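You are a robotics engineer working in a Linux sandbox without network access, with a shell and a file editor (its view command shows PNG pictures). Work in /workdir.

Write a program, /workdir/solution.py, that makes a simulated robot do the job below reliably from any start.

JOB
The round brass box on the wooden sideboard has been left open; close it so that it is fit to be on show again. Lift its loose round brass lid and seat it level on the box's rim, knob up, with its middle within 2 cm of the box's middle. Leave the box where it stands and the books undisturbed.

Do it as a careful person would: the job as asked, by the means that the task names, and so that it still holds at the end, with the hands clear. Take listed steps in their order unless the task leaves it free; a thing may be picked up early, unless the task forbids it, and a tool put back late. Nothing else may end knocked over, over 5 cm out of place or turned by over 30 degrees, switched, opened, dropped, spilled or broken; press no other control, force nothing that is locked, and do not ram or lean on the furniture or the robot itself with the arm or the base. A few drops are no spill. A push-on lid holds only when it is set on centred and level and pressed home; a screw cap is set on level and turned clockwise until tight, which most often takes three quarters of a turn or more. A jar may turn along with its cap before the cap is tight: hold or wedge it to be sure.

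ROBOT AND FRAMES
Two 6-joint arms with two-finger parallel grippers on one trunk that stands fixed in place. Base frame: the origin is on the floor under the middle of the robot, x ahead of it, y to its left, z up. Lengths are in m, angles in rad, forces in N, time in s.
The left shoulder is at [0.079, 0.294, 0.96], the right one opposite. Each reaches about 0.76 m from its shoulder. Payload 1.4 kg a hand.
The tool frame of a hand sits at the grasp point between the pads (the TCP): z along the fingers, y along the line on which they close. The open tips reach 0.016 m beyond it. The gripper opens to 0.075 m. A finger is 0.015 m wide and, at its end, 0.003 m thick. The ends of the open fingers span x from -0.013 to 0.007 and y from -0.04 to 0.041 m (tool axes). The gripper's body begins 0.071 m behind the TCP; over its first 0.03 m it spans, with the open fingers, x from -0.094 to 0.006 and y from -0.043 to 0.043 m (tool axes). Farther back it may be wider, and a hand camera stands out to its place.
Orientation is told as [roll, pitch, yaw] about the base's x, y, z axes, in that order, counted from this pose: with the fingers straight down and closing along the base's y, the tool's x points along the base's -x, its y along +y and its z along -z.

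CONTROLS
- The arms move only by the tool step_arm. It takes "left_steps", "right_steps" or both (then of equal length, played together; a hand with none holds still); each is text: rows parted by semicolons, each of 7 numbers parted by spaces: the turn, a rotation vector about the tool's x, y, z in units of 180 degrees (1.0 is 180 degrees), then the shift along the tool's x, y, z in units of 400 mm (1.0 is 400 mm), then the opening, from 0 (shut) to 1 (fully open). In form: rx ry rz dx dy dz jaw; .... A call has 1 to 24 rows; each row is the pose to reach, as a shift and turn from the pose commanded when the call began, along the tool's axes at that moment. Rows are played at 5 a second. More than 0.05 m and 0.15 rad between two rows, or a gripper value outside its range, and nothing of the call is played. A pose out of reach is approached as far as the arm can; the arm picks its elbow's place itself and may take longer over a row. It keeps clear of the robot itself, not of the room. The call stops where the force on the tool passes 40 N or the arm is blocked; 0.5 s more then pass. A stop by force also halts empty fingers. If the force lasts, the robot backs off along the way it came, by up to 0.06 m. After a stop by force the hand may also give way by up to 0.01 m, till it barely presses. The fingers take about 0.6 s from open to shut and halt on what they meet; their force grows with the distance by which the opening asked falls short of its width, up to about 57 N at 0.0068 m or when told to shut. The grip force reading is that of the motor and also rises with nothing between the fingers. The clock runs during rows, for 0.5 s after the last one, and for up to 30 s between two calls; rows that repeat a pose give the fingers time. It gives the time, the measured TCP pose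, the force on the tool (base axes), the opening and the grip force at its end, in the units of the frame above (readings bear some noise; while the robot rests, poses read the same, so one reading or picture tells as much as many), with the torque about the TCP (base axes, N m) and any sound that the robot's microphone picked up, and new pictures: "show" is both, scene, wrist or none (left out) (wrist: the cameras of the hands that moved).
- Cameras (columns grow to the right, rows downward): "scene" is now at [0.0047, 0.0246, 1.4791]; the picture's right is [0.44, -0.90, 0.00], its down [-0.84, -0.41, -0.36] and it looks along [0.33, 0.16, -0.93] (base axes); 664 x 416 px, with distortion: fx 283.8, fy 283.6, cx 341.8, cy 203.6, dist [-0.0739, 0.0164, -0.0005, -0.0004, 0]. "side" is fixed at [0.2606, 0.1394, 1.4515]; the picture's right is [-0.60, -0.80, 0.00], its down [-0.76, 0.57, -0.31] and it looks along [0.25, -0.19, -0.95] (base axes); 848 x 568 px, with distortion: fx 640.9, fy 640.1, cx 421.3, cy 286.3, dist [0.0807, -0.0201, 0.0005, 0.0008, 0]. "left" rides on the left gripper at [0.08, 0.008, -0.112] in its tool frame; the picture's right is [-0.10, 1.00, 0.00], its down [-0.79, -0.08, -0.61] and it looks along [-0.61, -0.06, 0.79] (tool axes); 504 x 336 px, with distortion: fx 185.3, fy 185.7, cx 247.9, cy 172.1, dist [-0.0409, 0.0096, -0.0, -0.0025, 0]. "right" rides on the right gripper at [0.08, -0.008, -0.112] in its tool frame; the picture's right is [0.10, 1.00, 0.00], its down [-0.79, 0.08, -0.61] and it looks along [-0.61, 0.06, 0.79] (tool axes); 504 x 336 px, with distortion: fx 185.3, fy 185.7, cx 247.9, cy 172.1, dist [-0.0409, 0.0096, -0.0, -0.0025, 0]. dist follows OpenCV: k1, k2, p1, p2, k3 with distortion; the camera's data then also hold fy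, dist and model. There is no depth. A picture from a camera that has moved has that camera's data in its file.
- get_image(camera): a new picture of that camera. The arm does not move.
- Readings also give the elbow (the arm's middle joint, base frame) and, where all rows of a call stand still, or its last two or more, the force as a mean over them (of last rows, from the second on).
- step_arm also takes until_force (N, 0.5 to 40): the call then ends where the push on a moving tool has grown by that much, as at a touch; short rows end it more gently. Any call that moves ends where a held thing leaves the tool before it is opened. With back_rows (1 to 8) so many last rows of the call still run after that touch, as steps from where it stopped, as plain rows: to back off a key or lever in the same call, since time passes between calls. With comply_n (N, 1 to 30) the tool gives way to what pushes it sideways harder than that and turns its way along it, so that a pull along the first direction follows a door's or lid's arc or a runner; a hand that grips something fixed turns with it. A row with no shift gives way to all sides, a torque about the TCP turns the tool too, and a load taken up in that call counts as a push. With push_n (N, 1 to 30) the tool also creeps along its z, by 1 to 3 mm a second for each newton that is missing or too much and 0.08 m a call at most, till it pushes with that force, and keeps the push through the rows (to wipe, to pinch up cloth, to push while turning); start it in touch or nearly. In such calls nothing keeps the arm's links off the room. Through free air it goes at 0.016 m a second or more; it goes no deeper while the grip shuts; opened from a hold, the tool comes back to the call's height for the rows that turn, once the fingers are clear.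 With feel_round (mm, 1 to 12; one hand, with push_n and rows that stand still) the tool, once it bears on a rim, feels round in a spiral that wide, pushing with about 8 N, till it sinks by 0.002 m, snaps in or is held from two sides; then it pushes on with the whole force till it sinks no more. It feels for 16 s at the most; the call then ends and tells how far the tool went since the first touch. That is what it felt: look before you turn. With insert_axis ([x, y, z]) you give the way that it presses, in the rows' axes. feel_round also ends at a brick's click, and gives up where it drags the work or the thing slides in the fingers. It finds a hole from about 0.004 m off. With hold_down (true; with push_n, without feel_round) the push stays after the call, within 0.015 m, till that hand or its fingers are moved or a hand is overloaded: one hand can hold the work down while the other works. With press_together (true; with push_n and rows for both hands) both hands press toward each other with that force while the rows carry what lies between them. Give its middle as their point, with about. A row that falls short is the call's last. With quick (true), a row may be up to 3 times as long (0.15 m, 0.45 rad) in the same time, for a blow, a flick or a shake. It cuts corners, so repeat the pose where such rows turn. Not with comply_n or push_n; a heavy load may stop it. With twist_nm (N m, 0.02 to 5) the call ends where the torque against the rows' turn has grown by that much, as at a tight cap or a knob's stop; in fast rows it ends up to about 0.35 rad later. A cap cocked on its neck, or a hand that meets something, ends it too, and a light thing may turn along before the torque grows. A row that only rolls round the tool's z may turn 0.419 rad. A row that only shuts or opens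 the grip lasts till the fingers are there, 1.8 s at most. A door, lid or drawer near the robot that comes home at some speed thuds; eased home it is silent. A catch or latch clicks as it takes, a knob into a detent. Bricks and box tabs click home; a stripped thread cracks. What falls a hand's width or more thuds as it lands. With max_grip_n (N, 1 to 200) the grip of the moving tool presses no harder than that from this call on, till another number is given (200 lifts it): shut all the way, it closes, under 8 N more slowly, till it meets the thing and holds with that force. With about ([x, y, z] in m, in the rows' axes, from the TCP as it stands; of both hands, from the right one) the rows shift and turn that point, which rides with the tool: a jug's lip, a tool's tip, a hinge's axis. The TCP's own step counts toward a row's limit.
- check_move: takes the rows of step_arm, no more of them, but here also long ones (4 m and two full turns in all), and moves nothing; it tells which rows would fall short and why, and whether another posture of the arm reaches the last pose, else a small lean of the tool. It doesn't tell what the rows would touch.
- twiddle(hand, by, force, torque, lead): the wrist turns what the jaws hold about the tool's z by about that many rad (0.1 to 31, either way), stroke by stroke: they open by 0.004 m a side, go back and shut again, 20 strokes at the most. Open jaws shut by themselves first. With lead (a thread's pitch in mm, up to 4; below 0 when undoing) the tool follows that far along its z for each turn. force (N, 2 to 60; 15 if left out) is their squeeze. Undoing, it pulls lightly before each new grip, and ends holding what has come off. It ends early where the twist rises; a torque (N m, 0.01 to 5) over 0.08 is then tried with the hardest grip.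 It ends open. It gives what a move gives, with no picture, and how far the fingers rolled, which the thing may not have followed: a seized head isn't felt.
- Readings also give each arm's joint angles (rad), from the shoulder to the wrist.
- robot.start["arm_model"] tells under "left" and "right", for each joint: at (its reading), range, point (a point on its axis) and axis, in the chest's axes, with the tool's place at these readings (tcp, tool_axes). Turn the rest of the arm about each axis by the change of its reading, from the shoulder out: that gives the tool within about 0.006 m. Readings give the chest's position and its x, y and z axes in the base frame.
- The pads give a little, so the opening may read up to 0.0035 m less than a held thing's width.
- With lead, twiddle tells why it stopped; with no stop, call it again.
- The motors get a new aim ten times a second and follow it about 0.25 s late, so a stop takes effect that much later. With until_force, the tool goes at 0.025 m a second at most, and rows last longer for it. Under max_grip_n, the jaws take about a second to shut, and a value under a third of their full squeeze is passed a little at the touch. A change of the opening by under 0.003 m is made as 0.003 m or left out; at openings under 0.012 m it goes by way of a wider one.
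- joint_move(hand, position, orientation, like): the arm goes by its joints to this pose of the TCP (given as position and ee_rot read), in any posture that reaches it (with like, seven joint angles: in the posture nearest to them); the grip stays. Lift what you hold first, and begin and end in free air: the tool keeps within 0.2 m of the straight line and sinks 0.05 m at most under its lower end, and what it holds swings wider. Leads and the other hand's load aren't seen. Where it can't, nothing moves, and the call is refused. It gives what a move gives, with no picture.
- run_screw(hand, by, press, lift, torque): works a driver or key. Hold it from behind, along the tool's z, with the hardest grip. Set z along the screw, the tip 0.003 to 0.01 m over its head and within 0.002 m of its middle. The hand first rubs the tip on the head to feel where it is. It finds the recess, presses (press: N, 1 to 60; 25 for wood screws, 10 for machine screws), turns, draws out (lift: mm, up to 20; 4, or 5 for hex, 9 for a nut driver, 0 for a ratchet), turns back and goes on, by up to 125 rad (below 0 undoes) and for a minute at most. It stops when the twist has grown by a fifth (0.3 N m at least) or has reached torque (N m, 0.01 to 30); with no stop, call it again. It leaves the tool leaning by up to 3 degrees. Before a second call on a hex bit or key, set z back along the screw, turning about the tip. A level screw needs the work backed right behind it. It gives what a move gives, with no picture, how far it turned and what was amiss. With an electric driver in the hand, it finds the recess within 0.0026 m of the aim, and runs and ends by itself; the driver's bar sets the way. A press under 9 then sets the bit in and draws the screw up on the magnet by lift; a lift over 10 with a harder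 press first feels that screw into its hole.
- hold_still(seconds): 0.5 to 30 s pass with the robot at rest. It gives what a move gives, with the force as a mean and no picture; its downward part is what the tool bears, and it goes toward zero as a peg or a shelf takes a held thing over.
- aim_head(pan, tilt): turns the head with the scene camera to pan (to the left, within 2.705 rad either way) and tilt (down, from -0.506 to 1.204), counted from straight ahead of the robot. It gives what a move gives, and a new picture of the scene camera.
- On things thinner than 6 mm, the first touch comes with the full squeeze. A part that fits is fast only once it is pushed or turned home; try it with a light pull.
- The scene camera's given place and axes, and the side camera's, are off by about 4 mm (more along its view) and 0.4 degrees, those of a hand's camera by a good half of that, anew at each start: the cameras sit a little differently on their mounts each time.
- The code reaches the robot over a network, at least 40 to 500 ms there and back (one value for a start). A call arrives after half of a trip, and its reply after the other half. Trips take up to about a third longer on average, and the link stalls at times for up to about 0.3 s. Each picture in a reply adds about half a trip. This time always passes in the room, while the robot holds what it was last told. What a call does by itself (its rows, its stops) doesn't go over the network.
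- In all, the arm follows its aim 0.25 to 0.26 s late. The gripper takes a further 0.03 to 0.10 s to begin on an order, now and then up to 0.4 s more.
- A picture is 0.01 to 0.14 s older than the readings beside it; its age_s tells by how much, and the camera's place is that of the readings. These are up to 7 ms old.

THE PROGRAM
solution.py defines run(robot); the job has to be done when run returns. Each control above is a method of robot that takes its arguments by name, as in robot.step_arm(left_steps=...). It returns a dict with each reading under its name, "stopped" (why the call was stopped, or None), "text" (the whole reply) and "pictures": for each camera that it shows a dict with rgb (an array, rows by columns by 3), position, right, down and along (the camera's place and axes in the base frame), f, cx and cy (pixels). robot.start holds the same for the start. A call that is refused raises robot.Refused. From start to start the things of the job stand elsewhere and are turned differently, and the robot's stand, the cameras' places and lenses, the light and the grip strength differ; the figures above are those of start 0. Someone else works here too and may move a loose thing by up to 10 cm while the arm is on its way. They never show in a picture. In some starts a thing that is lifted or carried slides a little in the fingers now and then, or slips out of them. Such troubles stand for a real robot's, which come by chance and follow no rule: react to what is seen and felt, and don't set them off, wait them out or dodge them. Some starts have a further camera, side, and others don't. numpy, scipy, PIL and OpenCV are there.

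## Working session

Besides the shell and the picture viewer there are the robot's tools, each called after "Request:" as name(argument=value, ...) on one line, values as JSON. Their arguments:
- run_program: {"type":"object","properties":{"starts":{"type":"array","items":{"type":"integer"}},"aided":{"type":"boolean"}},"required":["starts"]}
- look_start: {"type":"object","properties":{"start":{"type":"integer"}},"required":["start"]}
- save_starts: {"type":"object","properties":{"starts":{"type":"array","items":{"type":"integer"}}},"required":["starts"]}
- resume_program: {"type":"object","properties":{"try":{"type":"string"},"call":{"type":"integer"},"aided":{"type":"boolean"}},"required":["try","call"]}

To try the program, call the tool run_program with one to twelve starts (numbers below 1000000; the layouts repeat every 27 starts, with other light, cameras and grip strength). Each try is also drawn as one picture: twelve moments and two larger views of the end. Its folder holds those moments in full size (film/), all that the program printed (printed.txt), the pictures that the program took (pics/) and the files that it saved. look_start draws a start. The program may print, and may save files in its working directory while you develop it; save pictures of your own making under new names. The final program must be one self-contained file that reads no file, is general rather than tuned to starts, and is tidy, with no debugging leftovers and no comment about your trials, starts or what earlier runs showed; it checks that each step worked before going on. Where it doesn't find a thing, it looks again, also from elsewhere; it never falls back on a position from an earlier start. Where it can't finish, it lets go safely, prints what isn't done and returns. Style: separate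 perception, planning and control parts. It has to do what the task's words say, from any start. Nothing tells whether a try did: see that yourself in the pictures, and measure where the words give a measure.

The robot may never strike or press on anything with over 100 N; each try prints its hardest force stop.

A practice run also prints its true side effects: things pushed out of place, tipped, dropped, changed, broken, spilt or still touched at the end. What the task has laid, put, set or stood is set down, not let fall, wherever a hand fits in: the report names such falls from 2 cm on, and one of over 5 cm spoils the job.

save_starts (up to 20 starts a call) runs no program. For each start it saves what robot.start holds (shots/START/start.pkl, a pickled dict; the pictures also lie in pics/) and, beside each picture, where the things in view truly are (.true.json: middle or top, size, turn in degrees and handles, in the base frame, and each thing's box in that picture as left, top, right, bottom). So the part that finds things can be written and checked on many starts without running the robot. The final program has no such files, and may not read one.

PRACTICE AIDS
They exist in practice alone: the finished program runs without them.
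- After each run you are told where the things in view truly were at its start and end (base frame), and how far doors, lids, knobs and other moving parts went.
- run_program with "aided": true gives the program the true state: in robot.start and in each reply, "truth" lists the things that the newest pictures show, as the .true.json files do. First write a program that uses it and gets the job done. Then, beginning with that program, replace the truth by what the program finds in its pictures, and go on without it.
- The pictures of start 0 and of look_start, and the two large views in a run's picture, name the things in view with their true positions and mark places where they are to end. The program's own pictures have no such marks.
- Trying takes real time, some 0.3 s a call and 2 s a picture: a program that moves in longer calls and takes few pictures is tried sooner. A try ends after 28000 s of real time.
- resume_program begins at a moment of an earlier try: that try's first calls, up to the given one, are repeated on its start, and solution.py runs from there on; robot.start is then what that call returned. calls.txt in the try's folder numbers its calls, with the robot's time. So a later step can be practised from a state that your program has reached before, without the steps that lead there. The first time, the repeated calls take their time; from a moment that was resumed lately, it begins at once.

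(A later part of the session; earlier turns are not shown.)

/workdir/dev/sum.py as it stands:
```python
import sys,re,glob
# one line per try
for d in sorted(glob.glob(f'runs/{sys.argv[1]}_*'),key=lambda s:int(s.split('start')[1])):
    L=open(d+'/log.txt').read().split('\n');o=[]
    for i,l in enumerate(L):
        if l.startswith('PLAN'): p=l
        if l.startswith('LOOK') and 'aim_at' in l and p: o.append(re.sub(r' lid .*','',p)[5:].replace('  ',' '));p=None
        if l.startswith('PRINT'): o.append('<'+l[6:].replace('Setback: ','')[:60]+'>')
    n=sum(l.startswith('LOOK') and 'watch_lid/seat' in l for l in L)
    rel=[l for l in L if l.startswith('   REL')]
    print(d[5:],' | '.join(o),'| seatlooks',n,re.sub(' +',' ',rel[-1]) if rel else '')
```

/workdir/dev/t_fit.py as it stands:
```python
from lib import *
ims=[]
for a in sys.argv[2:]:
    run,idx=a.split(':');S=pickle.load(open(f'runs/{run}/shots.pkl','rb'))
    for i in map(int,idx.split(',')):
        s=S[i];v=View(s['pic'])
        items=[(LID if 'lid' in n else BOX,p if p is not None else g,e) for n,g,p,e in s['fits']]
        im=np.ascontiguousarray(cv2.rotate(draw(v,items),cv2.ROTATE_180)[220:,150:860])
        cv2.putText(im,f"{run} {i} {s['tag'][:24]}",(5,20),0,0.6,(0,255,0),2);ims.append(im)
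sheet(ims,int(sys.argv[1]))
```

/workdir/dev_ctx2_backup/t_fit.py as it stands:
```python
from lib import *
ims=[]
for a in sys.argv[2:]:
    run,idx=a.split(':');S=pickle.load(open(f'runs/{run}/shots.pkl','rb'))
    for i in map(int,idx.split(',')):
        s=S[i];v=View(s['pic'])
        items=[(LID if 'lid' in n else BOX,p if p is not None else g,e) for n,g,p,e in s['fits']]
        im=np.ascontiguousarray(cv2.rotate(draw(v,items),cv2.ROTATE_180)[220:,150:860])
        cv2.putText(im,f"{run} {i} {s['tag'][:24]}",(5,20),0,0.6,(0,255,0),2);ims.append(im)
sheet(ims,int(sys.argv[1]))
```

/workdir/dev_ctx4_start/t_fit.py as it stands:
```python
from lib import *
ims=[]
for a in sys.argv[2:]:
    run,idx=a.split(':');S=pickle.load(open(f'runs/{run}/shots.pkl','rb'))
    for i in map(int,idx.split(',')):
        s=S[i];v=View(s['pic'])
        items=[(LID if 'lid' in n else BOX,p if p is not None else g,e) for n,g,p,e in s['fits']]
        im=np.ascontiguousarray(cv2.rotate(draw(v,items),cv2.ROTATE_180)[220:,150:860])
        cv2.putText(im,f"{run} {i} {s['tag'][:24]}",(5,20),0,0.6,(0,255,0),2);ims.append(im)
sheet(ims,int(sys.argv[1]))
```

```bash
cd /workdir; python dev/sum.py 022; python dev/lg.py 022_start33 9 30 m | cut -c1-250; for s in 52 79; do python dev/lg.py 022_start$s | grep -E "watch_lid/(carry/)?seat|inspect" | cut -c1-200; done; python dev/t_fit.py 2 022_start33:14,15
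```

```text
022_start33 left take 38/0/0 leave 38/10/0 [548.8 124.2] | right take 58/0/0 leave 58/0/7  | <The box is closed.> | seatlooks 2  REL [3.5 2.7 2. ] slant [-1.7 -1.2]
022_start46 left take 58/10/4 leave 58/0/0 [518.2 24.4] | right take 38/0/0 leave 38/0/1  | <The box is closed.> | seatlooks 1  REL [ 2. -0.6 -1.7] slant [0.2 0.1]
022_start52 left take 30/0/0 leave 30/0/0 [560.1 138.9] | right take 58/0/0 leave 58/0/10  | <The box is closed.> | seatlooks 2  REL [ 0.8 -0.5 -0.7] slant [-0.4 -0.4]
022_start79 right take 58/0/2 leave 58/0/8  | <The box is closed.> | seatlooks 1  REL [3.1 1.1 0.1] slant [-0.5 -0. ]
#9 aim_at_knob/take L54.6/1.32 T[550 124 559.5] t0 | lid m0.82 s[2.2 1.7] dg[2.4 5.2 1.6]
    r t70 n6 [-0.7 0.3 -0.7] dq [3 159 -137 -32 -11 3] eq [1 0 1 2 4 1] el 1.19 w 0.0529
#10 aim_at_knob/take L55.1/1.19 T[550 124 559.5] t0 | lid m0.83 s[2.6 1.8] dg[0.2 3.9 0.9]
    r t72 n5 [-0.4 0.3 -0.5] dq [2 199 -344 150 -6 2] eq [1 0 5 -9 2 -1] el 0.85 w 0.0529
#11 aim_at_knob/take L55.0/0.85 T[550 124 559.5] t0 | lid m0.61 s[2.6 1.9] dg[-0.3 1.7 1.7]
    r t74 n1 [1.9 0.1 1.1] dq [2 0 0 -9 0 0] eq [0 4 -10 0 -2 0] el 0.84 w 0.0529
    r t75 n1 [0.2 -0.8 0.7] dq [-1 0 0 8 0 0] eq [-1 -2 0 3 0 2] el 0.84 w 0.0529
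    r t78 n2 [-0.1 0.1 0.1] dq [0 -93 106 -13 -1 -1] eq [0 -1 4 -6 0 1] el 0.95 w 0.02
#12 watch_lid/carry/seat L55.3/0.95 T[549 124 580.5] t0 | lid m0.67 s[2.6 1.7] dg[0.2 1 0.7]
    r t86 n27 [0.7 -0.6 0.7] dq [-389 116 -428 288 12 -14] eq [0 20 -54 45 2 -3] el 0.47 w 0.02
#13 watch_lid/carry/seat L56.0/0.47 T[7 -4 38] t3 | lid m0.67 s[1.8 1.5] dg[1.3 -0.4 0.8] | box m0.83 s[4.4 1.5] dg[2.1 6.6 -9.7] REL [10.6 -3.8 37.5] slant [-2.5 0.1]
    r t88 n4 [1.2 -1 4.7] dq [6 24 71 -160 -10 12] eq [-2 -15 13 2 -1 0] el 0.55 w 0.02
#14 watch_lid/seat L59.8/0.55 T[-1 -4 16] t5 | lid m0.69 s[-1.6 -0.5] dg[-0.8 0.1 -0.5] | box m0.70 s[3.4 1.1] dg[12 14.2 -0.3] REL [1.1 -4.1 16.2] slant [-5 -1.6]
    r t90 n4 [1.2 0.3 2.1] dq [6 15 -15 -75 -1 2] eq [-1 0 -8 6 -6 1] el 0.53 w 0.02
#15 watch_lid/seat L64.2/0.53 T[9 4 30] t9 | lid m0.58 s[-5.6 -2.4] dg[0.7 0.2 -0.2] | box m0.73 s[3.2 0.9] dg[12.1 14 0.2] REL [13.9 5.1 29.2] slant [-8.8 -3.3]
    r t94 n11 [7.4 1 12.4] dq [0 45 0 0 0 0] eq [2 -12 0 -22 2 0] el 0.53 w 0.02
    r t95 n2 [9.3 -3.1 16.5] dq [-2 20 0 22 -2 0] eq [-4 -21 2 -19 2 0] el 0.53 w 0.02
    r t100 n9 [2.7 0.3 3.5] dq [1 -470 621 -151 2 1] eq [1 0 -5 -7 1 0] el 1.15 w 0.0529
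    r t103 n9 [-1 -1.2 -1.2] dq [-9 -218 217 458 4 -3] eq [-1 2 -2 5 3 -5] el 1.36 w 0.0529
#16 inspect L37.6/1.36 T[2 2 3] t2 | lid m0.80 s[1.6 0.5] dg[4.7 3.9 -2.4] e[-0.3 -5.8 -16.5] | box m0.77 s[3.3 1.8] dg[1.3 1.3 -0.9] e[-4.1 -7.7 -15.4] REL [3.5 2.7 2 ] slant [-1.7 -1.2]
    r t106 n1 [0.8 0.5 0.6] dq [-1 0 2 -1 -1 -2] eq [1 0 -2 -1 1 2] el 1.36 w 0.0529
PRINT The box is closed.

#0 inspect L37.9/1.22 T[556 154 559.5] t0 | box m0.78 s[-4.5 0.7] dg[21.1 6.2 24.4] e[14.3 8.8 24.4]
#1 inspect L38.2/1.30 T[556 154 559.5] t0 | lid m0.75 s[-5.3 -1.6] dg[-3.6 16.6 1.8] e[11.3 24.5 23.4]
#2 inspect L38.2/1.02 T[556 154 559.5] t0 | box m0.85 s[-2.6 -0.2] dg[19 -6.1 11.4] e[12.2 -3.6 11.4]
#3 inspect L30.2/1.95 T[556 154 559.5] t0 | lid m0.89 s[-2.5 -1.3] dg[1.2 9.4 -3.9] e[14.1 4.9 4.6]
#9 inspect L38.1/1.23 T[553 144 559.5] t0 | box m0.78 s[-4.7 0.6] dg[19.4 9.8 24.8] e[12.6 12.3 24.8]
#10 inspect L38.4/1.35 T[553 144 559.5] t0 | lid m0.75 s[-5.3 -1.5] dg[-1.6 13 1.1] e[11.8 24.6 23.7]
#14 watch_lid/carry/seat L61.7/1.00 T[549 142 575.5] t1 | lid m0.54 s[-4.3 -1.5] dg[0.4 0.1 -0.2]
#15 watch_lid/carry/seat L65.9/0.55 T[12 3 31] t4 | lid m0.63 s[-9.3 -1.1] dg[2.6 0.5 4.4] | box m0.73 s[-5.4 -0.2] dg[2.5 1.9 0.3] REL [9.3 2.4 29.5] slant [-3.9 -0.9]
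#16 watch_lid/seat L66.8/0.52 T[11 3 25] t4 | lid m0.64 s[-9.6 -1.6] dg[-2.1 -1.2 -4.3] | box m0.79 s[-5 -0.1] dg[1.6 2.1 -2.6] REL [9.8 2.7 26.6] slant [-4.5 -1.6]
#17 watch_lid/seat L66.1/0.53 T[7 1 15] t4 | lid m0.67 s[-8.8 -1.6] dg[-0.2 0.2 0.4] | box m0.64 s[-5.1 -0.1] dg[0.4 2.1 -2.3] REL [6 1.5 15.6] slant [-3.7 -1.5]
#18 inspect L38.9/1.04 T[0 -1 0] t0 | lid m0.76 s[-5.3 0.4] dg[7.2 -3 -4.9] e[16.2 10.7 23.2] | box m0.95 s[-4.9 0.8] dg[6.2 -2.7 -0.8] e[18.8 9.7 24 ] REL [0.8 -0.5 -0.7] slant [-0.4 -0.4]
#0 inspect L38.1/1.18 T[556 154 559.5] t0 | box m0.76 s[-5.2 0.8] dg[7.7 17.4 21.3] e[10.2 10.9 22 ]
#1 inspect L37.6/1.31 T[556 154 559.5] t0 | lid m0.75 s[-5.3 -1.7] dg[-3.6 10 2 ] e[7.3 22.1 22.2]
#5 watch_lid/carry/seat L62.8/0.92 T[554 153 575.5] t0 | lid m0.66 s[-5 -2.1] dg[0.2 0 0.3]
#6 watch_lid/carry/seat L64.4/0.55 T[6 2 21] t2 | lid m0.70 s[-7.5 0.2] dg[0.7 -0.3 1 ] | box m0.76 s[-5.7 -0.2] dg[3.6 2.4 2.9] REL [3.9 0.8 20.5] slant [-1.7 0.4]
#7 watch_lid/seat L66.9/0.53 T[14 6 32] t4 | lid m0.68 s[-9.3 -1.8] dg[-0.4 -0.2 -0.9] | box m0.84 s[-5.5 -0.2] dg[1.2 1.7 -2.8] REL [12.1 5.8 33 ] slant [-3.8 -1.6]
#8 inspect L38.4/1.07 T[3 1 0] t0 | lid m0.70 s[-5.4 0.5] dg[8.1 -1.9 -3 ] e[11.3 8.6 22.3] | box m0.80 s[-4.9 0.6] dg[4.5 -2.8 0.4] e[14.7 8.1 22.4] REL [3.1 1.1 0.1] slant [-0.5 -0 ]
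```

```bash
cd /workdir; ls; ls dev; cat dev/build.sh; wc -l dev/p_*.py; cat dev/p_head.py
```

```text
dev
dev_ctx2_backup
dev_ctx4_start
m.png
m0.png
m1.png
m2.png
m_left.png
m_right.png
m_side.png
pics
runs
shots
solution.py
start0
base.py
build.sh
cal0.py
cal1.py
cal2.py
cal3.py
cal4.py
ctl.py
data.py
e1.py
e2.py
e3.py
e4.py
e5.py
e6.py
e7.py
e8.py
fr.py
fr2.py
kin.py
lg.py
lib.py
mont.py
p_ctl.py
p_dbg.py
p_head.py
p_job.py
p_plan.py
p_vis.py
reach.py
ref.pkl
ref2.pkl
show.py
sum.py
t_books.py
t_books2.py
t_capture.py
t_edge.py
t_fit.py
t_off.py
t_plan.py
t_reach.py
t_ref.py
t_rel.py
t_res.py
t_scene.py
t_survey.py
t_wrist.py
t_y.py
top.py
vis.py
x1.py
#!/bin/bash
# build.sh final | dbg [settings]
cd /workdir
cat dev/p_head.py dev/p_vis.py dev/p_plan.py dev/p_ctl.py dev/p_job.py > solution.py
if [ "$1" = dbg ]; then { cat dev/p_dbg.py; echo "USE_TRUTH=False"; echo "$2"; } >> solution.py; fi
python -c "import ast;ast.parse(open('solution.py').read())"
  158 dev/p_ctl.py
   70 dev/p_dbg.py
   87 dev/p_head.py
  193 dev/p_job.py
  273 dev/p_plan.py
  335 dev/p_vis.py
 1116 total
"""Closes the round brass box on the sideboard with its loose lid.

The head camera finds the lid, the box and the books. A hand takes the lid by its knob,
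leaning outward as far as the reach calls for, and centres it over the box with its own
camera. Where no single hand reaches both, the lid is first set down between the two arms.
"""
from dataclasses import dataclass, replace

import cv2
import numpy as np
from scipy.spatial.transform import Rotation

# ----------------------------------------------------------------------------- geometry

UP = np.array([0.0, 0.0, 1.0])
FINGERS_DOWN = np.diag([-1.0, 1.0, -1.0])


def unit(vectors):
    return vectors / np.linalg.norm(vectors, axis=-1, keepdims=True)


def turn(rotation_vector):
    return cv2.Rodrigues(np.asarray(rotation_vector, float))[0]


def turn_of(matrix):
    return Rotation.from_matrix(matrix).as_rotvec()


def turn_between(one, other):
    """The smallest rotation vector that takes one direction to the other."""
    cross = np.cross(one, other)
    return cross * np.arctan2(np.linalg.norm(cross), one @ other) / max(np.linalg.norm(cross), 1e-9)


@dataclass(frozen=True)
class Frame:
    """Where a hand's TCP is and how it is turned."""
    position: np.ndarray
    rotation: np.ndarray

    def shifted(self, shift):
        return Frame(self.position + shift, self.rotation)

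    def turned(self, rotation_vector, about):
        rotation = turn(rotation_vector)
        return Frame(about + rotation @ (self.position - about), rotation @ self.rotation)

    def drawn_back(self, back, up):
        return self.shifted(up * UP - back * self.rotation[:, 2])

    def toward(self, other, share):
        return Frame(self.position + share * (other.position - self.position),
                     self.rotation @ turn(share * turn_of(self.rotation.T @ other.rotation)))

    def place_of(self, point_in_tool):
        return self.position + self.rotation @ point_in_tool


def axis_of(pose):
    """A round thing's pose is [x, y, z of the middle of its foot, slope of its axis along x, along y]."""
    return unit(np.concatenate([pose[..., 3:], np.ones_like(pose[..., :1])], axis=-1))


def pose_of(foot, axis=UP):
    return np.r_[foot, axis[:2] / axis[2]]


def along_axis(pose, height):
    return pose[:3] + height * axis_of(pose)


def carried_along(pose, before, after):
    """The pose of a thing that rides with a hand from one frame to another."""
    rotation = after.rotation @ before.rotation.T
    return pose_of(after.position + rotation @ (pose[:3] - before.position), rotation @ axis_of(pose))


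def flat_distance(one, other):
    return np.linalg.norm(one[..., :2] - other[..., :2], axis=-1)


class Setback(Exception):
    """A step did not work; the job goes on from a fresh look."""
```

```bash
cd /workdir; cat dev/p_vis.py
```

```text
# ----------------------------------------------------------------------------- perception

TABLE_HEIGHT = 0.56
BOOKS_HEIGHT = 0.11
DISC_RADIUS = 0.085
PLUG_DEPTH = 0.005
KNOB_HEIGHT = 0.0333
KNOB_WIDTH = 0.020
RIM_HEIGHT = 0.045
BEAD_WIDTH = 0.0028
DARKER_OUTSIDE, DARK_LINE, BRIGHTER_OUTSIDE = -1, 0, 1
WALL_WEIGHT = 3.0
SHARP = 0.6


@dataclass(frozen=True)
class Shape:
    """A turned brass thing, measured from the middle of its foot."""
    circles: tuple    # radius, height, look and weight of the circles that show on it
    wall: tuple       # radius, bottom and top of the cylinder whose two sides show against the background
    solids: tuple     # the same of cylinders that hide what is behind them
    middle: float     # the height at which it looks most like a flat disc


LID = Shape(circles=((0.0702, 0.0143, DARK_LINE, 1.0),           # the bead
                     (0.0830, 0.0106, DARKER_OUTSIDE, 0.4),      # the edge's upper corner
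                     (0.0830, 0.0050, DARKER_OUTSIDE, 0.6)),     # and its lower one
            wall=(0.0828, 0.005, 0.0106),
            solids=((0.072, 0.0, 0.005), (0.083, 0.005, 0.0106), (0.069, 0.0106, 0.014), (0.045, 0.014, 0.0165)),
            middle=0.012)
BOX = Shape(circles=((0.080, RIM_HEIGHT, DARKER_OUTSIDE, 1.0),   # the rim, outside
                     (0.077, RIM_HEIGHT, BRIGHTER_OUTSIDE, 0.6),  # and inside
                     (0.086, 0.012, DARKER_OUTSIDE, 0.7),        # the flange's edge
                     (0.080, 0.016, BRIGHTER_OUTSIDE, 0.6)),     # where the wall meets it
            wall=(0.080, 0.016, RIM_HEIGHT),
            solids=((0.0798, 0.0, RIM_HEIGHT),),
            middle=0.025)


def yellowness(colours):
    return colours[..., :2].min(axis=-1) - colours[..., 2]


class View:
    """A picture with the camera that took it."""

    def __init__(self, picture):
        self.origin = np.array(picture["position"], float)
        u, _, vt = np.linalg.svd(np.array([picture["right"], picture["down"], picture["along"]]))
        self.axes = u @ vt
        self.focal = np.array([picture["f"], picture.get("fy", picture["f"])])
        self.centre = np.array([picture["cx"], picture["cy"]])
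        self.dist = np.array(picture.get("dist", np.zeros(5)), float)
        self.rgb = np.asarray(picture["rgb"], np.float32)
        self.size = np.array(self.rgb.shape[1::-1])
        self._blurred = {}

    def blurred(self, blur):
        """The picture's brightness and yellowness."""
        if blur not in self._blurred:
            self._blurred[blur] = np.dstack([cv2.GaussianBlur(self.rgb[..., :2].mean(axis=2), (0, 0), blur),
                                             cv2.GaussianBlur(yellowness(self.rgb), (0, 0), max(blur, 1.0))])
        return self._blurred[blur]

    def project(self, points):
        local = (points - self.origin) @ self.axes.T
        depth = np.maximum(local[..., 2], 1e-3)
        x, y = np.clip(local[..., 0] / depth, -3, 3), np.clip(local[..., 1] / depth, -3, 3)
        k1, k2, p1, p2, k3 = self.dist
        r2 = np.minimum(x * x + y * y, 3.5)
        gain = 1 + r2 * (k1 + r2 * (k2 + r2 * k3))
        return np.stack([x * gain + 2 * p1 * x * y + p2 * (r2 + 2 * x * x),
                         y * gain + p1 * (r2 + 2 * y * y) + 2 * p2 * x * y], -1) * self.focal + self.centre

    def inside(self, pixels, margin=0.0):
        return np.all((pixels >= margin) & (pixels <= self.size - 1 - margin), axis=-1)

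    @staticmethod
    def sample(image, pixels):
        pixels = pixels.astype(np.float32)
        return cv2.remap(image, pixels[..., 0], pixels[..., 1], cv2.INTER_LINEAR, borderMode=cv2.BORDER_REPLICATE)


def axes_of(pose):
    axis = axis_of(pose)
    first = unit(np.cross([0.0, 1.0, 0.0], axis))
    return np.stack([first, np.cross(axis, first), axis], axis=-2)


def placed(points, pose):
    """Points given in a thing's own axes, with the thing at one pose or at each of many."""
    return pose[..., None, :3] + points @ axes_of(pose)


def circle_points(radius, height, angles):
    return np.stack(np.broadcast_arrays(radius * np.cos(angles), radius * np.sin(angles), height), axis=-1)


def hidden(view, points, shape, pose, margin=-0.0003):
    """Which points the shape hides from the camera."""
    axis = axis_of(pose)
    start, ray = points - pose[:3], view.origin - points
    height, climb = start @ axis, ray @ axis
    flat_start, flat_ray = start - np.outer(height, axis), ray - np.outer(climb, axis)
    climb = np.where(np.abs(climb) < 1e-6, 1e-6, climb)
    nearest = -np.sum(flat_start * flat_ray, 1) / np.maximum(np.sum(flat_ray ** 2, 1), 1e-9)
    result = np.zeros(len(points), bool)
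    for radius, bottom, top in shape.solids:
        ends = np.sort([(bottom - margin - height) / climb, (top + margin - height) / climb], axis=0)
        enter, leave = np.maximum(ends[0], 0), np.minimum(ends[1], 1)
        closest = flat_start + flat_ray * np.clip(nearest, enter, leave)[:, None]
        result |= (enter < leave) & (np.linalg.norm(closest, axis=1) < radius + margin)
    return result


def circle_marks(shape, count):
    """Points round a shape's circles: place, step to the next one, look and weight."""
    radius, height, look, weight = np.repeat(np.array(shape.circles), count, axis=0).T
    angles = np.arange(len(radius)) * 2 * np.pi / count
    return circle_points(radius, height, angles), circle_points(radius * 2 * np.pi / count, 0.0, angles + np.pi / 2), look, weight


def wall_marks(shape, camera, count):
    """The same for the two lines along which a camera, placed in the shape's axes, grazes its wall."""
    radius, bottom, top = shape.wall
    side = np.repeat([1.0, -1.0], count)
    heights = bottom + (top - bottom) * np.tile(np.arange(count) + 0.5, 2) / count
    angles = np.arctan2(camera[1], camera[0]) + side * np.arccos(radius / max(np.hypot(*camera[:2]), radius))
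    steps = np.outer(side, UP) * (top - bottom) / count
    return circle_points(radius, heights, angles), steps, np.full(2 * count, DARKER_OUTSIDE), np.full(2 * count, WALL_WEIGHT)


class Outline:
    """The points on a shape's edges that a camera can see, with the shape at about a given pose."""

    def __init__(self, view, shape, pose, cover, count):
        camera = axes_of(pose) @ (view.origin - pose[:3])
        points, steps, look, weight = map(np.concatenate, zip(circle_marks(shape, count), wall_marks(shape, camera, count // 20)))
        places = placed(points, pose)
        seen = view.inside(view.project(places), 4) & ~hidden(view, places, shape, pose)
        if cover is not None:
            seen &= ~hidden(view, places, LID, cover, margin=0.0006)
        self.view, self.points, self.look = view, points[seen], look[seen]
        self.neighbours = self.points + 0.1 * steps[seen]
        spacing = np.sqrt(np.linalg.norm(view.project(placed(self.neighbours, pose)) - self.pixels(pose), axis=1))
        self.weight = weight[seen] * spacing * len(spacing) / max(spacing.sum(), 1e-9)
        self.bead_width = BEAD_WIDTH * view.focal[0] / ((places[seen] - view.origin) @ view.axes[2])

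    def pixels(self, pose):
        return self.view.project(placed(self.points, pose))

    def pixels_and_normals(self, pose):
        pixels = self.pixels(pose)
        tangents = self.view.project(placed(self.neighbours, pose)) - pixels
        return pixels, unit(tangents[..., ::-1] * [-1, 1] + 1e-9)

    def response(self, pixels, normals, blur):
        """How strongly the picture shows each point's kind of edge at these pixels: in grey levels, and as a contrast."""
        image = self.view.blurred(blur)
        line = self.look == DARK_LINE
        gap = np.where(line, self.bead_width / 2 + 2 * blur, 1.3 * blur)

        def shades(offset):
            return np.moveaxis(self.view.sample(image, pixels + normals * offset[:, None]), -1, 0)

        (inner, inner_yellow), (outer, outer_yellow) = shades(-gap), shades(gap)
        core = sum(shades(share * self.bead_width)[0] for share in (-1 / 3, 0, 1 / 3)) / 3
        darker = np.minimum(inner, outer)
        step = np.maximum(self.look * (outer - inner), 2 * self.look * (outer_yellow - inner_yellow) - 4)
        return np.where(line, (inner + outer) / 2 - core, step), np.where(line, (darker - core) / (core + 30), step / (darker + 30))

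    def scores(self, poses, blur):
        contrast = self.response(*self.pixels_and_normals(poses), blur)[1]
        return np.tanh(np.maximum(contrast, -0.03) / 0.2) @ self.weight / max(self.weight.sum(), 5.0)

    def edges(self, pose, reach):
        """For each point the best edge across the circle within reach: its pixel, its normal and its worth."""
        pixels, normals = self.pixels_and_normals(pose)
        steps = np.arange(-reach, reach + 0.25, 0.5)[:, None]
        strength, contrast = self.response(pixels + normals * steps[..., None], normals, SHARP)
        before, at, after = strength[:-2], strength[1:-1], strength[2:]
        peaks = (at >= before) & (at > after) & (contrast[1:-1] > 0.05)
        best = np.argmax(peaks * at * np.exp(-0.5 * (steps[1:-1] / reach) ** 2), axis=0), np.arange(len(pixels))
        offsets = steps[1:-1] + 0.25 * peaks * (after - before) / np.maximum(2 * at - before - after, 1e-6)
        worth = peaks * self.weight * np.clip(contrast[1:-1] / 0.25, 0, 1)
        return pixels + normals * offsets[best][:, None], normals, worth[best]


def fit(view, shape, pose, guess, spread, cover):
    """Draws a pose onto the picture's edges; also tells which share of the outline then lies on one."""
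    stiffness = np.linalg.inv(spread.T @ spread)
    nudges = 1e-5 * np.vstack([np.zeros(5), np.eye(5)])
    for reach in (5, 3, 2, 2):
        outline = Outline(view, shape, pose, cover, 96)
        if len(outline.points) < 20:
            return pose, 0.0
        edges, normals, worth = outline.edges(pose, reach)
        for tolerance in (reach / 2, reach / 3, reach / 4):
            misses = np.sum((outline.pixels(pose + nudges) - edges) * normals, axis=-1)
            slope = (misses[1:] - misses[0]) / 1e-5
            weight = worth / (1 + (misses[0] / tolerance) ** 2) ** 2
            pose = pose - np.linalg.solve((slope * weight) @ slope.T + stiffness,
                                          slope @ (weight * misses[0]) + stiffness @ (pose - guess))
    return pose, np.average((np.abs(misses[0]) < 0.9) & (worth > 0), weights=outline.weight)


def spread_of(flat, upright, slope, pivot=0.0):
    """The ways in which a pose may be off, a row each: it shifts, and it leans about a point at some height."""
    spread = np.diag([flat, flat, upright, slope, slope])
    spread[[3, 4], [0, 1]] = -pivot * slope
    return spread


def locate(view, shape, guess, spread, cover=None):
    """The pose near a guess at which a shape best matches the picture, and its share of matched outline."""
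    def strain(poses):
        return np.sum(((poses - guess) @ np.linalg.inv(spread)) ** 2, axis=-1)

    random = np.random.default_rng(0)
    outline = Outline(view, shape, guess, cover, 40)
    if len(outline.points) < 8:
        return guess, 0.0
    poses = guess[None]
    for share, blur in ((1.0, 3.0), (0.4, 2.0), (0.2, 1.4), (0.1, 1.0)):
        poses = np.repeat(poses, 1600 // len(poses), axis=0) + share * random.standard_normal((1600, 5)) @ spread
        poses = poses[np.argsort(0.003 * strain(poses) - outline.scores(poses, blur))[:40]]
    return max((fit(view, shape, pose, guess, spread, cover) for pose in (guess, *poses[[0, 3, 12]])),
               key=lambda match: match[1] - 0.003 * strain(match[0]))


CELL = 0.004
TRUNK_SHADOW = 0.23    # nearer than this the trunk hides the sideboard from the head


def from_above(view, height):
    """The picture laid out on a level plane in front of the robot: places and their colours."""
    x, y = np.meshgrid(np.arange(0.12, 1.0, CELL), np.arange(-0.6, 0.7, CELL), indexing="ij")
    places = np.stack([x, y, np.full_like(x, height)], -1)
    pixels = view.project(places)
    return places, view.sample(view.rgb, pixels) * view.inside(pixels)[..., None]


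def ring_mean(image, inner, outer):
    steps = np.arange(-round(outer / CELL), round(outer / CELL) + 1) * CELL
    radius = np.hypot(*np.meshgrid(steps, steps))
    kernel = ((radius >= inner) & (radius <= outer)).astype(np.float32)
    return cv2.filter2D(image, -1, kernel / kernel.sum())


def brass_discs(view, height, count=4):
    """Middles of the patches that look most like a brass disc of the right size, best first."""
    places, colours = from_above(view, height)
    yellow = np.clip(yellowness(colours), 0, None).astype(np.float32)
    score = ring_mean(yellow, 0.0, DISC_RADIUS - 0.005) - ring_mean(yellow, DISC_RADIUS + 0.005, DISC_RADIUS + 0.03)
    peaks = (score == cv2.dilate(score, np.ones((15, 15)))) & (score > 0.4 * score.max())
    return places[peaks][np.argsort(-score[peaks])[:count]]


def find_books(view, lid, box):
    """Flat places near the lid that are taken by pale things: the books, and the wall behind."""
    places, colours = from_above(view, TABLE_HEIGHT + BOOKS_HEIGHT / 2)
    colours = cv2.GaussianBlur(colours, (0, 0), 1)
    from_lid, from_box = (np.linalg.norm(places[..., :2] - pose[:2], axis=2) for pose in (lid, box))
    darkest = colours.min(axis=2)
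    white = np.median(colours[darkest > np.percentile(darkest, 88)], axis=0)
    colours = colours * white.min() / white
    wood = np.median(darkest[np.abs(np.minimum(from_lid, from_box) - 0.15) < 0.04])
    pale = (colours.min(axis=2) - 2 * np.ptp(colours, axis=2) > 1.1 * wood) & (darkest > 1.25 * wood)
    pale &= (from_lid < 0.45) & (places[..., 0] > TRUNK_SHADOW)
    pale = cv2.morphologyEx(pale.astype(np.uint8), cv2.MORPH_OPEN, np.ones((3, 3)))
    pale = cv2.morphologyEx(pale, cv2.MORPH_CLOSE, cv2.getStructuringElement(cv2.MORPH_ELLIPSE, (15, 15)))
    _, labels, stats, _ = cv2.connectedComponentsWithStats(pale)
    large = (pale > 0) & (stats[labels, cv2.CC_STAT_AREA] * CELL ** 2 > 0.004)
    return places[::2, ::2, :2][large[::2, ::2]]


def overlaps(lid, box):
    return flat_distance(lid, box) < 2 * DISC_RADIUS - 0.005


def leaning_on(box, place):
    """The pose of a lid that rests on the box's rim and on the sideboard, its middle above a place."""
    slope = RIM_HEIGHT / max(flat_distance(place, box), DISC_RADIUS)
    return np.r_[place[:2], box[2] + 0.8 * DISC_RADIUS * slope, slope * unit(place[:2] - box[:2])]


def search(view, known_box):
    """The likeliest lid and box in the head's picture. A box that was seen before may be under the lid by now."""
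    def matches(shape, guesses, spread, least):
        found = (locate(view, shape, guess, spread) for guess in guesses)
        return [(pose, match) for pose, match in found if match > least]

    def level_at(shape, height):
        return [pose_of(middle - shape.middle * UP) for middle in brass_discs(view, height + shape.middle)]

    on_rim = level_at(LID, TABLE_HEIGHT + RIM_HEIGHT)
    leaning = [leaning_on(known_box, pose) for pose in on_rim if known_box is not None and overlaps(pose, known_box)]
    lids = matches(LID, level_at(LID, TABLE_HEIGHT) + on_rim + leaning, spread_of(0.008, 0.005, 0.05), 0.55)
    boxes = matches(BOX, level_at(BOX, TABLE_HEIGHT), spread_of(0.008, 0.002, 0.01), 0.45)
    pairs = [(one + other, lid, box) for lid, one in lids for box, other in boxes if not overlaps(lid, box)]
    if known_box is not None:
        pairs += [(match + 0.5, lid, known_box) for lid, match in lids if overlaps(lid, known_box)]
    return max(pairs, key=lambda pair: pair[0])[1:] if pairs else None


def best_match(matches, least):
    pose, match = max(matches, key=lambda match: match[1])
    return pose if match > least else None


def find_near(view, shape, guess, cover=None):
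    """A thing in a hand's picture from above, when the arm's readings may still be off by some centimetres."""
    guesses = guess + 0.022 * np.vstack([np.zeros(5), np.eye(5)[:3], -np.eye(5)[:3]])
    return best_match((locate(view, shape, start, spread_of(0.014, 0.014, 0.08), cover) for start in guesses), 0.5)


def track_lid(view, guess):
    """The lid where it is expected, unless it matches clearly better a little way off."""
    near = locate(view, LID, guess, spread_of(0.004, 0.004, 0.05, KNOB_HEIGHT))
    pose, match = locate(view, LID, guess, spread_of(0.012, 0.012, 0.12, KNOB_HEIGHT))
    return best_match((near, (pose, match - 0.1)), 0.4)


def track_box(view, guess, lid):
    spreads = spread_of(0.008, 0.006, 0.02), spread_of(0.016, 0.006, 0.02)
    return best_match((locate(view, BOX, guess, spread, lid) for spread in spreads), 0.4)


def sits_home(lid, box):
    offset = lid[:3] - along_axis(box, RIM_HEIGHT - PLUG_DEPTH)
    rise = offset @ axis_of(box)
    slant = np.linalg.norm(turn_between(axis_of(lid), axis_of(box)))
    return np.linalg.norm(offset) < 0.006 and rise < 0.0025 and slant < np.radians(2.2)
```

```bash
cd /workdir; cat dev/p_plan.py
```

```text
# ----------------------------------------------------------------------------- planning

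CAMERA_IN_TOOL = np.array([0.08, 0.0, -0.112])
CAMERA_RADIUS = 0.022
STRAIGHTEST_ELBOW = 0.52                      # rad of bend; a straighter arm gains little and follows badly
SPARE_REACH = 0.008
MOST_LACK = 0.030                             # of reach: what a slant and a closer look may still make up
LEANS = np.radians(np.arange(30, 68, 2))      # of the fingers from straight down, away from the shoulder
STEEP_LEANS = np.radians([24, 18, 12, 6, 0])
MOST_LEAN_ON_TABLE = np.radians(58)           # beyond this the hand's camera would meet the sideboard
MOST_SLANT = np.radians(10)                   # of the carried lid, to make up for lean that the hold lacks
SWINGS = np.radians([0, 10, -10, 20, -20, 30, -30, 40, -40, 50, -50, 60, -60])
RELAY_COST = np.radians(13)                   # costs are counted in lean: that of a second pick,
LACK_COST = np.radians(1000)                  # and that of each m of reach that is lacking
CLEARANCE = 0.022                             # under the carried lid
OVERHEAD = BOOKS_HEIGHT + 0.05                # above the sideboard, for an empty hand on its way


class Chain:
    """An arm's kinematics, from the robot's own model of it."""

    def __init__(self, start, side):
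        model = start["arm_model"][side]
        chest, origin = np.array(start["chest axes"]).T, np.array(start["chest position"])
        self.used = [index for index, axis in enumerate(model["axis"]) if any(axis)]
        self.zero = np.array(model["at"])[self.used]
        self.lowest, self.highest = np.array(model["range"])[self.used].T
        self.lowest[2] = STRAIGHTEST_ELBOW
        self.points = np.array(model["point"])[self.used] @ chest.T + origin
        self.axes = unit(np.array(model["axis"])[self.used] @ chest.T)
        self.tool = Frame(chest @ model["tcp"] + origin,
                          Rotation.from_matrix(chest @ np.array(model["tool_axes"]).T).as_matrix())

    def forward(self, joints):
        """The tool's frame, and a point on each joint's axis and its direction."""
        link, points, axes = Frame(np.zeros(3), np.eye(3)), [], []
        for point, axis, angle in zip(self.points, self.axes, joints - self.zero):
            points.append(link.place_of(point))
            axes.append(link.rotation @ axis)
            link = link.turned(axes[-1] * angle, points[-1])
        tool = Frame(link.place_of(self.tool.position), link.rotation @ self.tool.rotation)
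        return tool, np.array(points), np.array(axes)

    def inverse(self, frame, joints):
        """The joints that come nearest to a frame, and by how much they miss it."""
        for _ in range(40):
            tool, points, axes = self.forward(joints)
            miss = np.r_[frame.position - tool.position, 0.3 * turn_of(frame.rotation @ tool.rotation.T)]
            slope = np.vstack([np.cross(axes, tool.position - points).T, 0.3 * axes.T])
            for _ in range(2):
                step = np.linalg.solve(slope.T @ slope + 1e-6 * np.eye(6), slope.T @ miss)
                slope[:, (joints <= self.lowest) & (step < 0) | (joints >= self.highest) & (step > 0)] = 0
            if np.abs(step).max() < 1e-4:
                break
            joints = np.clip(joints + step * min(1, 0.3 / np.abs(step).max()), self.lowest, self.highest)
        return joints, np.linalg.norm(miss)

    def raised(self, joints, rise):
        """The joints after the shoulder alone has raised the tool."""
        tool, points, axes = self.forward(joints)
        return joints + np.eye(6)[1] * rise / np.cross(axes[1], tool.position - points[1])[2]

    def above(self, frame, rise):
        return self.forward(self.raised(self.inverse(frame, self.zero)[0], rise))[0]

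    def sinking(self, joints, drop):
        """The tool's frames before and after the shoulder alone has lowered it."""
        return self.forward(joints)[0], self.forward(self.raised(joints, -drop))[0]

    def outward(self, place):
        return unit((place - self.points[0]) * [1, 1, 0])

    def facing(self, place, lean, swing=0.0):
        """The turn of a hand that leans toward a place, swung aside from the arm's own plane."""
        x, y, _ = self.outward(place)
        return turn((np.arctan2(y, x) + swing) * UP) @ turn([0, -lean, 0]) @ FINGERS_DOWN

    def lack(self, frame, spare=0.0):
        """By how much the arm is too short for a frame; infinite if something other than its length is in the way."""
        joints, miss = self.inverse(frame.shifted(spare * self.outward(frame.position)), self.zero)
        if miss < 2e-4:
            return 0.0
        return miss if joints[2] <= self.lowest[2] else np.inf


@dataclass(frozen=True)
class Scene:
    """Where the things are. Each arm has its own, since each arm's readings are off in their own way."""
    lid: np.ndarray
    box: np.ndarray
    books: np.ndarray

    def with_box(self, box):
        shift = box[:3] - self.box[:3]
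        return Scene(self.lid + np.r_[shift, box[3:] - self.box[3:]], box, self.books + shift[:2])

    def with_lid(self, lid):
        return replace(self, lid=lid)

    def from_books(self, place):
        return flat_distance(self.books, place).min(initial=1.0)

    def ground_under(self, lid):
        """The pose of a thing that stands flat on the sideboard there."""
        return self.box if overlaps(lid, self.box) else lid


@dataclass(frozen=True)
class Hold:
    """How a hand stands to the lid while it has the knob."""
    lean: float
    swing: float = 0.0
    lack: float = 0.0

    @property
    def cost(self):
        return self.lean + LACK_COST * self.lack + abs(self.swing) / 5

    @property
    def knob_in_tool(self):
        """Midway across the pads; the farther the hand has to lean, the nearer to their tips."""
        return np.array([-0.003, 0.0, np.interp(np.degrees(self.lean), [44, 54], [0.004, 0.009])])

    def frame(self, chain, lid):
        knob = along_axis(lid, KNOB_HEIGHT)
        rotation = turn(turn_between(UP, axis_of(lid))) @ chain.facing(knob, self.lean, self.swing)
        return Frame(knob - rotation @ self.knob_in_tool, rotation)


@dataclass(frozen=True)
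class Move:
    """One carry of the lid by one hand: onto the box, or to a spot on the sideboard."""
    side: str
    take: Hold
    leave: Hold
    spot: np.ndarray = None

    @property
    def cost(self):
        return self.leave.cost + self.take.cost - self.take.lean + 2 * (self.leave.lean - self.take.lean)


def mouth_of(box):
    """The lid's pose as its plug dips into the box."""
    return pose_of(along_axis(box, RIM_HEIGHT - 0.0015), axis_of(box))


def camera_height(hand, ground):
    """How far the hand's camera is from touching the sideboard."""
    return hand.position[2] - ground[2] + (hand.rotation @ CAMERA_IN_TOOL) @ axis_of(ground) - CAMERA_RADIUS


def camera_is_clear(frame, scene, ground):
    for hand in (frame, frame.drawn_back(0.03, 0.02)):
        camera, height = hand.place_of(CAMERA_IN_TOOL), camera_height(hand, ground)
        if height < 0.003 or height < BOOKS_HEIGHT and scene.from_books(camera) < CAMERA_RADIUS + 0.02:
            return False
        if height < RIM_HEIGHT + 0.005 and flat_distance(camera, scene.box) < DISC_RADIUS + CAMERA_RADIUS + 0.01:
            return False
    return True


def find_hold(chain, scene, lid, lean, spare=SPARE_REACH):
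    """A hold at this lean that is about within reach, swung aside no more than keeps the camera clear."""
    for swing in SWINGS:
        frame = Hold(lean, swing).frame(chain, lid)
        if camera_is_clear(frame, scene, scene.ground_under(lid)):
            lack = chain.lack(frame, spare)
            return Hold(lean, swing, lack) if lack < MOST_LACK else None
    return None


def find_holds(chain, scene, lid, leans=LEANS):
    return list(filter(None, (find_hold(chain, scene, lid, lean) for lean in leans)))


def cheapest(options):
    return min(filter(None, options), key=lambda option: option.cost, default=None)


def free_spots(scene):
    """Places for the lid, the roomiest first. Whatever lies between things that stand on the sideboard is sideboard."""
    angles = np.linspace(0, 2 * np.pi, 24)
    feet = [pose[:2] + circle_points(radius, 0.0, angles)[:, :2]
            for pose, radius in ((scene.box, DISC_RADIUS), (scene.lid, 0.04))]
    top = cv2.convexHull(np.vstack(feet + [scene.books]).astype(np.float32))
    steps = np.arange(-0.3, 0.3, 0.01)
    spots = []
    for place in scene.lid[:2] + np.stack(np.meshgrid(steps, steps), -1).reshape(-1, 2):
        room = min(cv2.pointPolygonTest(top, tuple(place), True),
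                   flat_distance(place, scene.box) - 2 * DISC_RADIUS, scene.from_books(place) - DISC_RADIUS - 0.01)
        if room > 0.012:
            spots.append((room, np.r_[place, scene.ground_under(scene.lid)[2:]]))
    return [spot for _, spot in sorted(spots, key=lambda item: -item[0])]


def relay_move(side, chains, scenes, seater, lean):
    """A carry to a spot from which the seating arm can take the lid at the lean it needs."""
    chain, scene = chains[side], scenes[side]
    take = cheapest(find_holds(chain, scene, scene.lid)) or next(iter(find_holds(chain, scene, scene.lid, STEEP_LEANS)), None)
    for spot in free_spots(scene) if take else ():
        for_seater = spot + scenes[seater].box - scene.box
        onward = find_hold(chains[seater], scenes[seater], for_seater, min(lean, MOST_LEAN_ON_TABLE), 2 * SPARE_REACH)
        leave = onward and not onward.lack and find_hold(chain, scene, spot, take.lean)
        if leave and not leave.lack:
            return Move(side, take, leave, spot)
    return None


def plan_move(chains, scenes):
    """The next carry: straight onto the box if one hand can do that well, else first to where the other can."""
    leaves = {side: find_holds(chain, scenes[side], mouth_of(scenes[side].box)) for side, chain in chains.items()}
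    able = [side for side in chains if leaves[side]]
    if not able:
        return None
    direct = cheapest(Move(side, take, leave) for side in able
                      for take in find_holds(chains[side], scenes[side], scenes[side].lid)
                      for leave in leaves[side] if 0 <= leave.lean - take.lean < MOST_SLANT)
    seater = min(able, key=lambda side: cheapest(leaves[side]).cost)
    best = cheapest(leaves[seater])
    if direct and direct.take.lack < SPARE_REACH / 2 and direct.cost < max(best.cost + RELAY_COST, np.radians(51)):
        return direct
    return cheapest(relay_move(side, chains, scenes, seater, best.lean) for side in chains) or direct


def landing_frame(chain, hand, lid, target, ground, swing):
    """The frame in which a hand brings the lid, as it now holds it, to a target: as level as the arm's reach allows."""
    axis = axis_of(target)
    level = hand.turned(turn_between(axis_of(lid), axis), lid[:3]).shifted(target[:3] - lid[:3])
    sideways = turn(swing * UP) @ np.cross(UP, chain.outward(target[:3]))
    level = level.turned(axis * (turn_between(level.rotation[:, 1], sideways) @ axis), target[:3])
    frames = (level.turned(slant * sideways, target[:3]) for slant in sorted(np.linspace(-MOST_SLANT, MOST_SLANT, 41), key=abs))
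    frame = min((frame for frame in frames if camera_height(frame, ground) > 0), key=chain.lack, default=None)
    if frame is None or chain.lack(frame) > MOST_LACK:
        raise Setback("the lid cannot be brought there as it is held")
    return frame


def overhang(lid, ground):
    """How far a slanting lid's edge hangs below its middle."""
    return DISC_RADIUS * np.linalg.norm(np.cross(axis_of(lid), axis_of(ground)))


def leeway(lid, box, corrections):
    """How far off the box's middle the lid may be lowered. A slanting plug dips in edge first and finds its own way."""
    return 0.001 + corrections * (0.00025 + 0.06 * overhang(lid, box))


def carry_path(hand, lid, hover, box):
    """Low across the sideboard, but above the rim wherever the lid or the hand's camera is near the box."""
    path = []
    for share in np.linspace(0, 1, 12):
        frame = hand.toward(hover, share)
        pose = carried_along(lid, hand, frame)
        gap = min(flat_distance(pose, box) - DISC_RADIUS,
                  flat_distance(frame.place_of(CAMERA_IN_TOOL), box) - CAMERA_RADIUS) - DISC_RADIUS
        lowest = box[2] + overhang(pose, box) + np.interp(gap, [0.03, 0.08], [RIM_HEIGHT + CLEARANCE, 0.0])
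        path.append(frame.shifted(max(lowest - pose[2], 0) * UP))
    return *path, hover


def lookout(chain, pose):
    """A frame from which a hand's camera has all of a thing in view, below the fingertips."""
    place = pose[:3] + 0.02 * UP
    lean = np.radians(np.interp(flat_distance(place, chain.points[0]), [0.35, 0.6], [10, 38]))
    return Frame(place, chain.facing(place, lean)).drawn_back(0.18, 0.0)


def overhead(frame, scene):
    """The same frame, raised if need be to pass above the books."""
    return frame.shifted(max(scene.box[2] + OVERHEAD - frame.position[2], 0) * UP)
```

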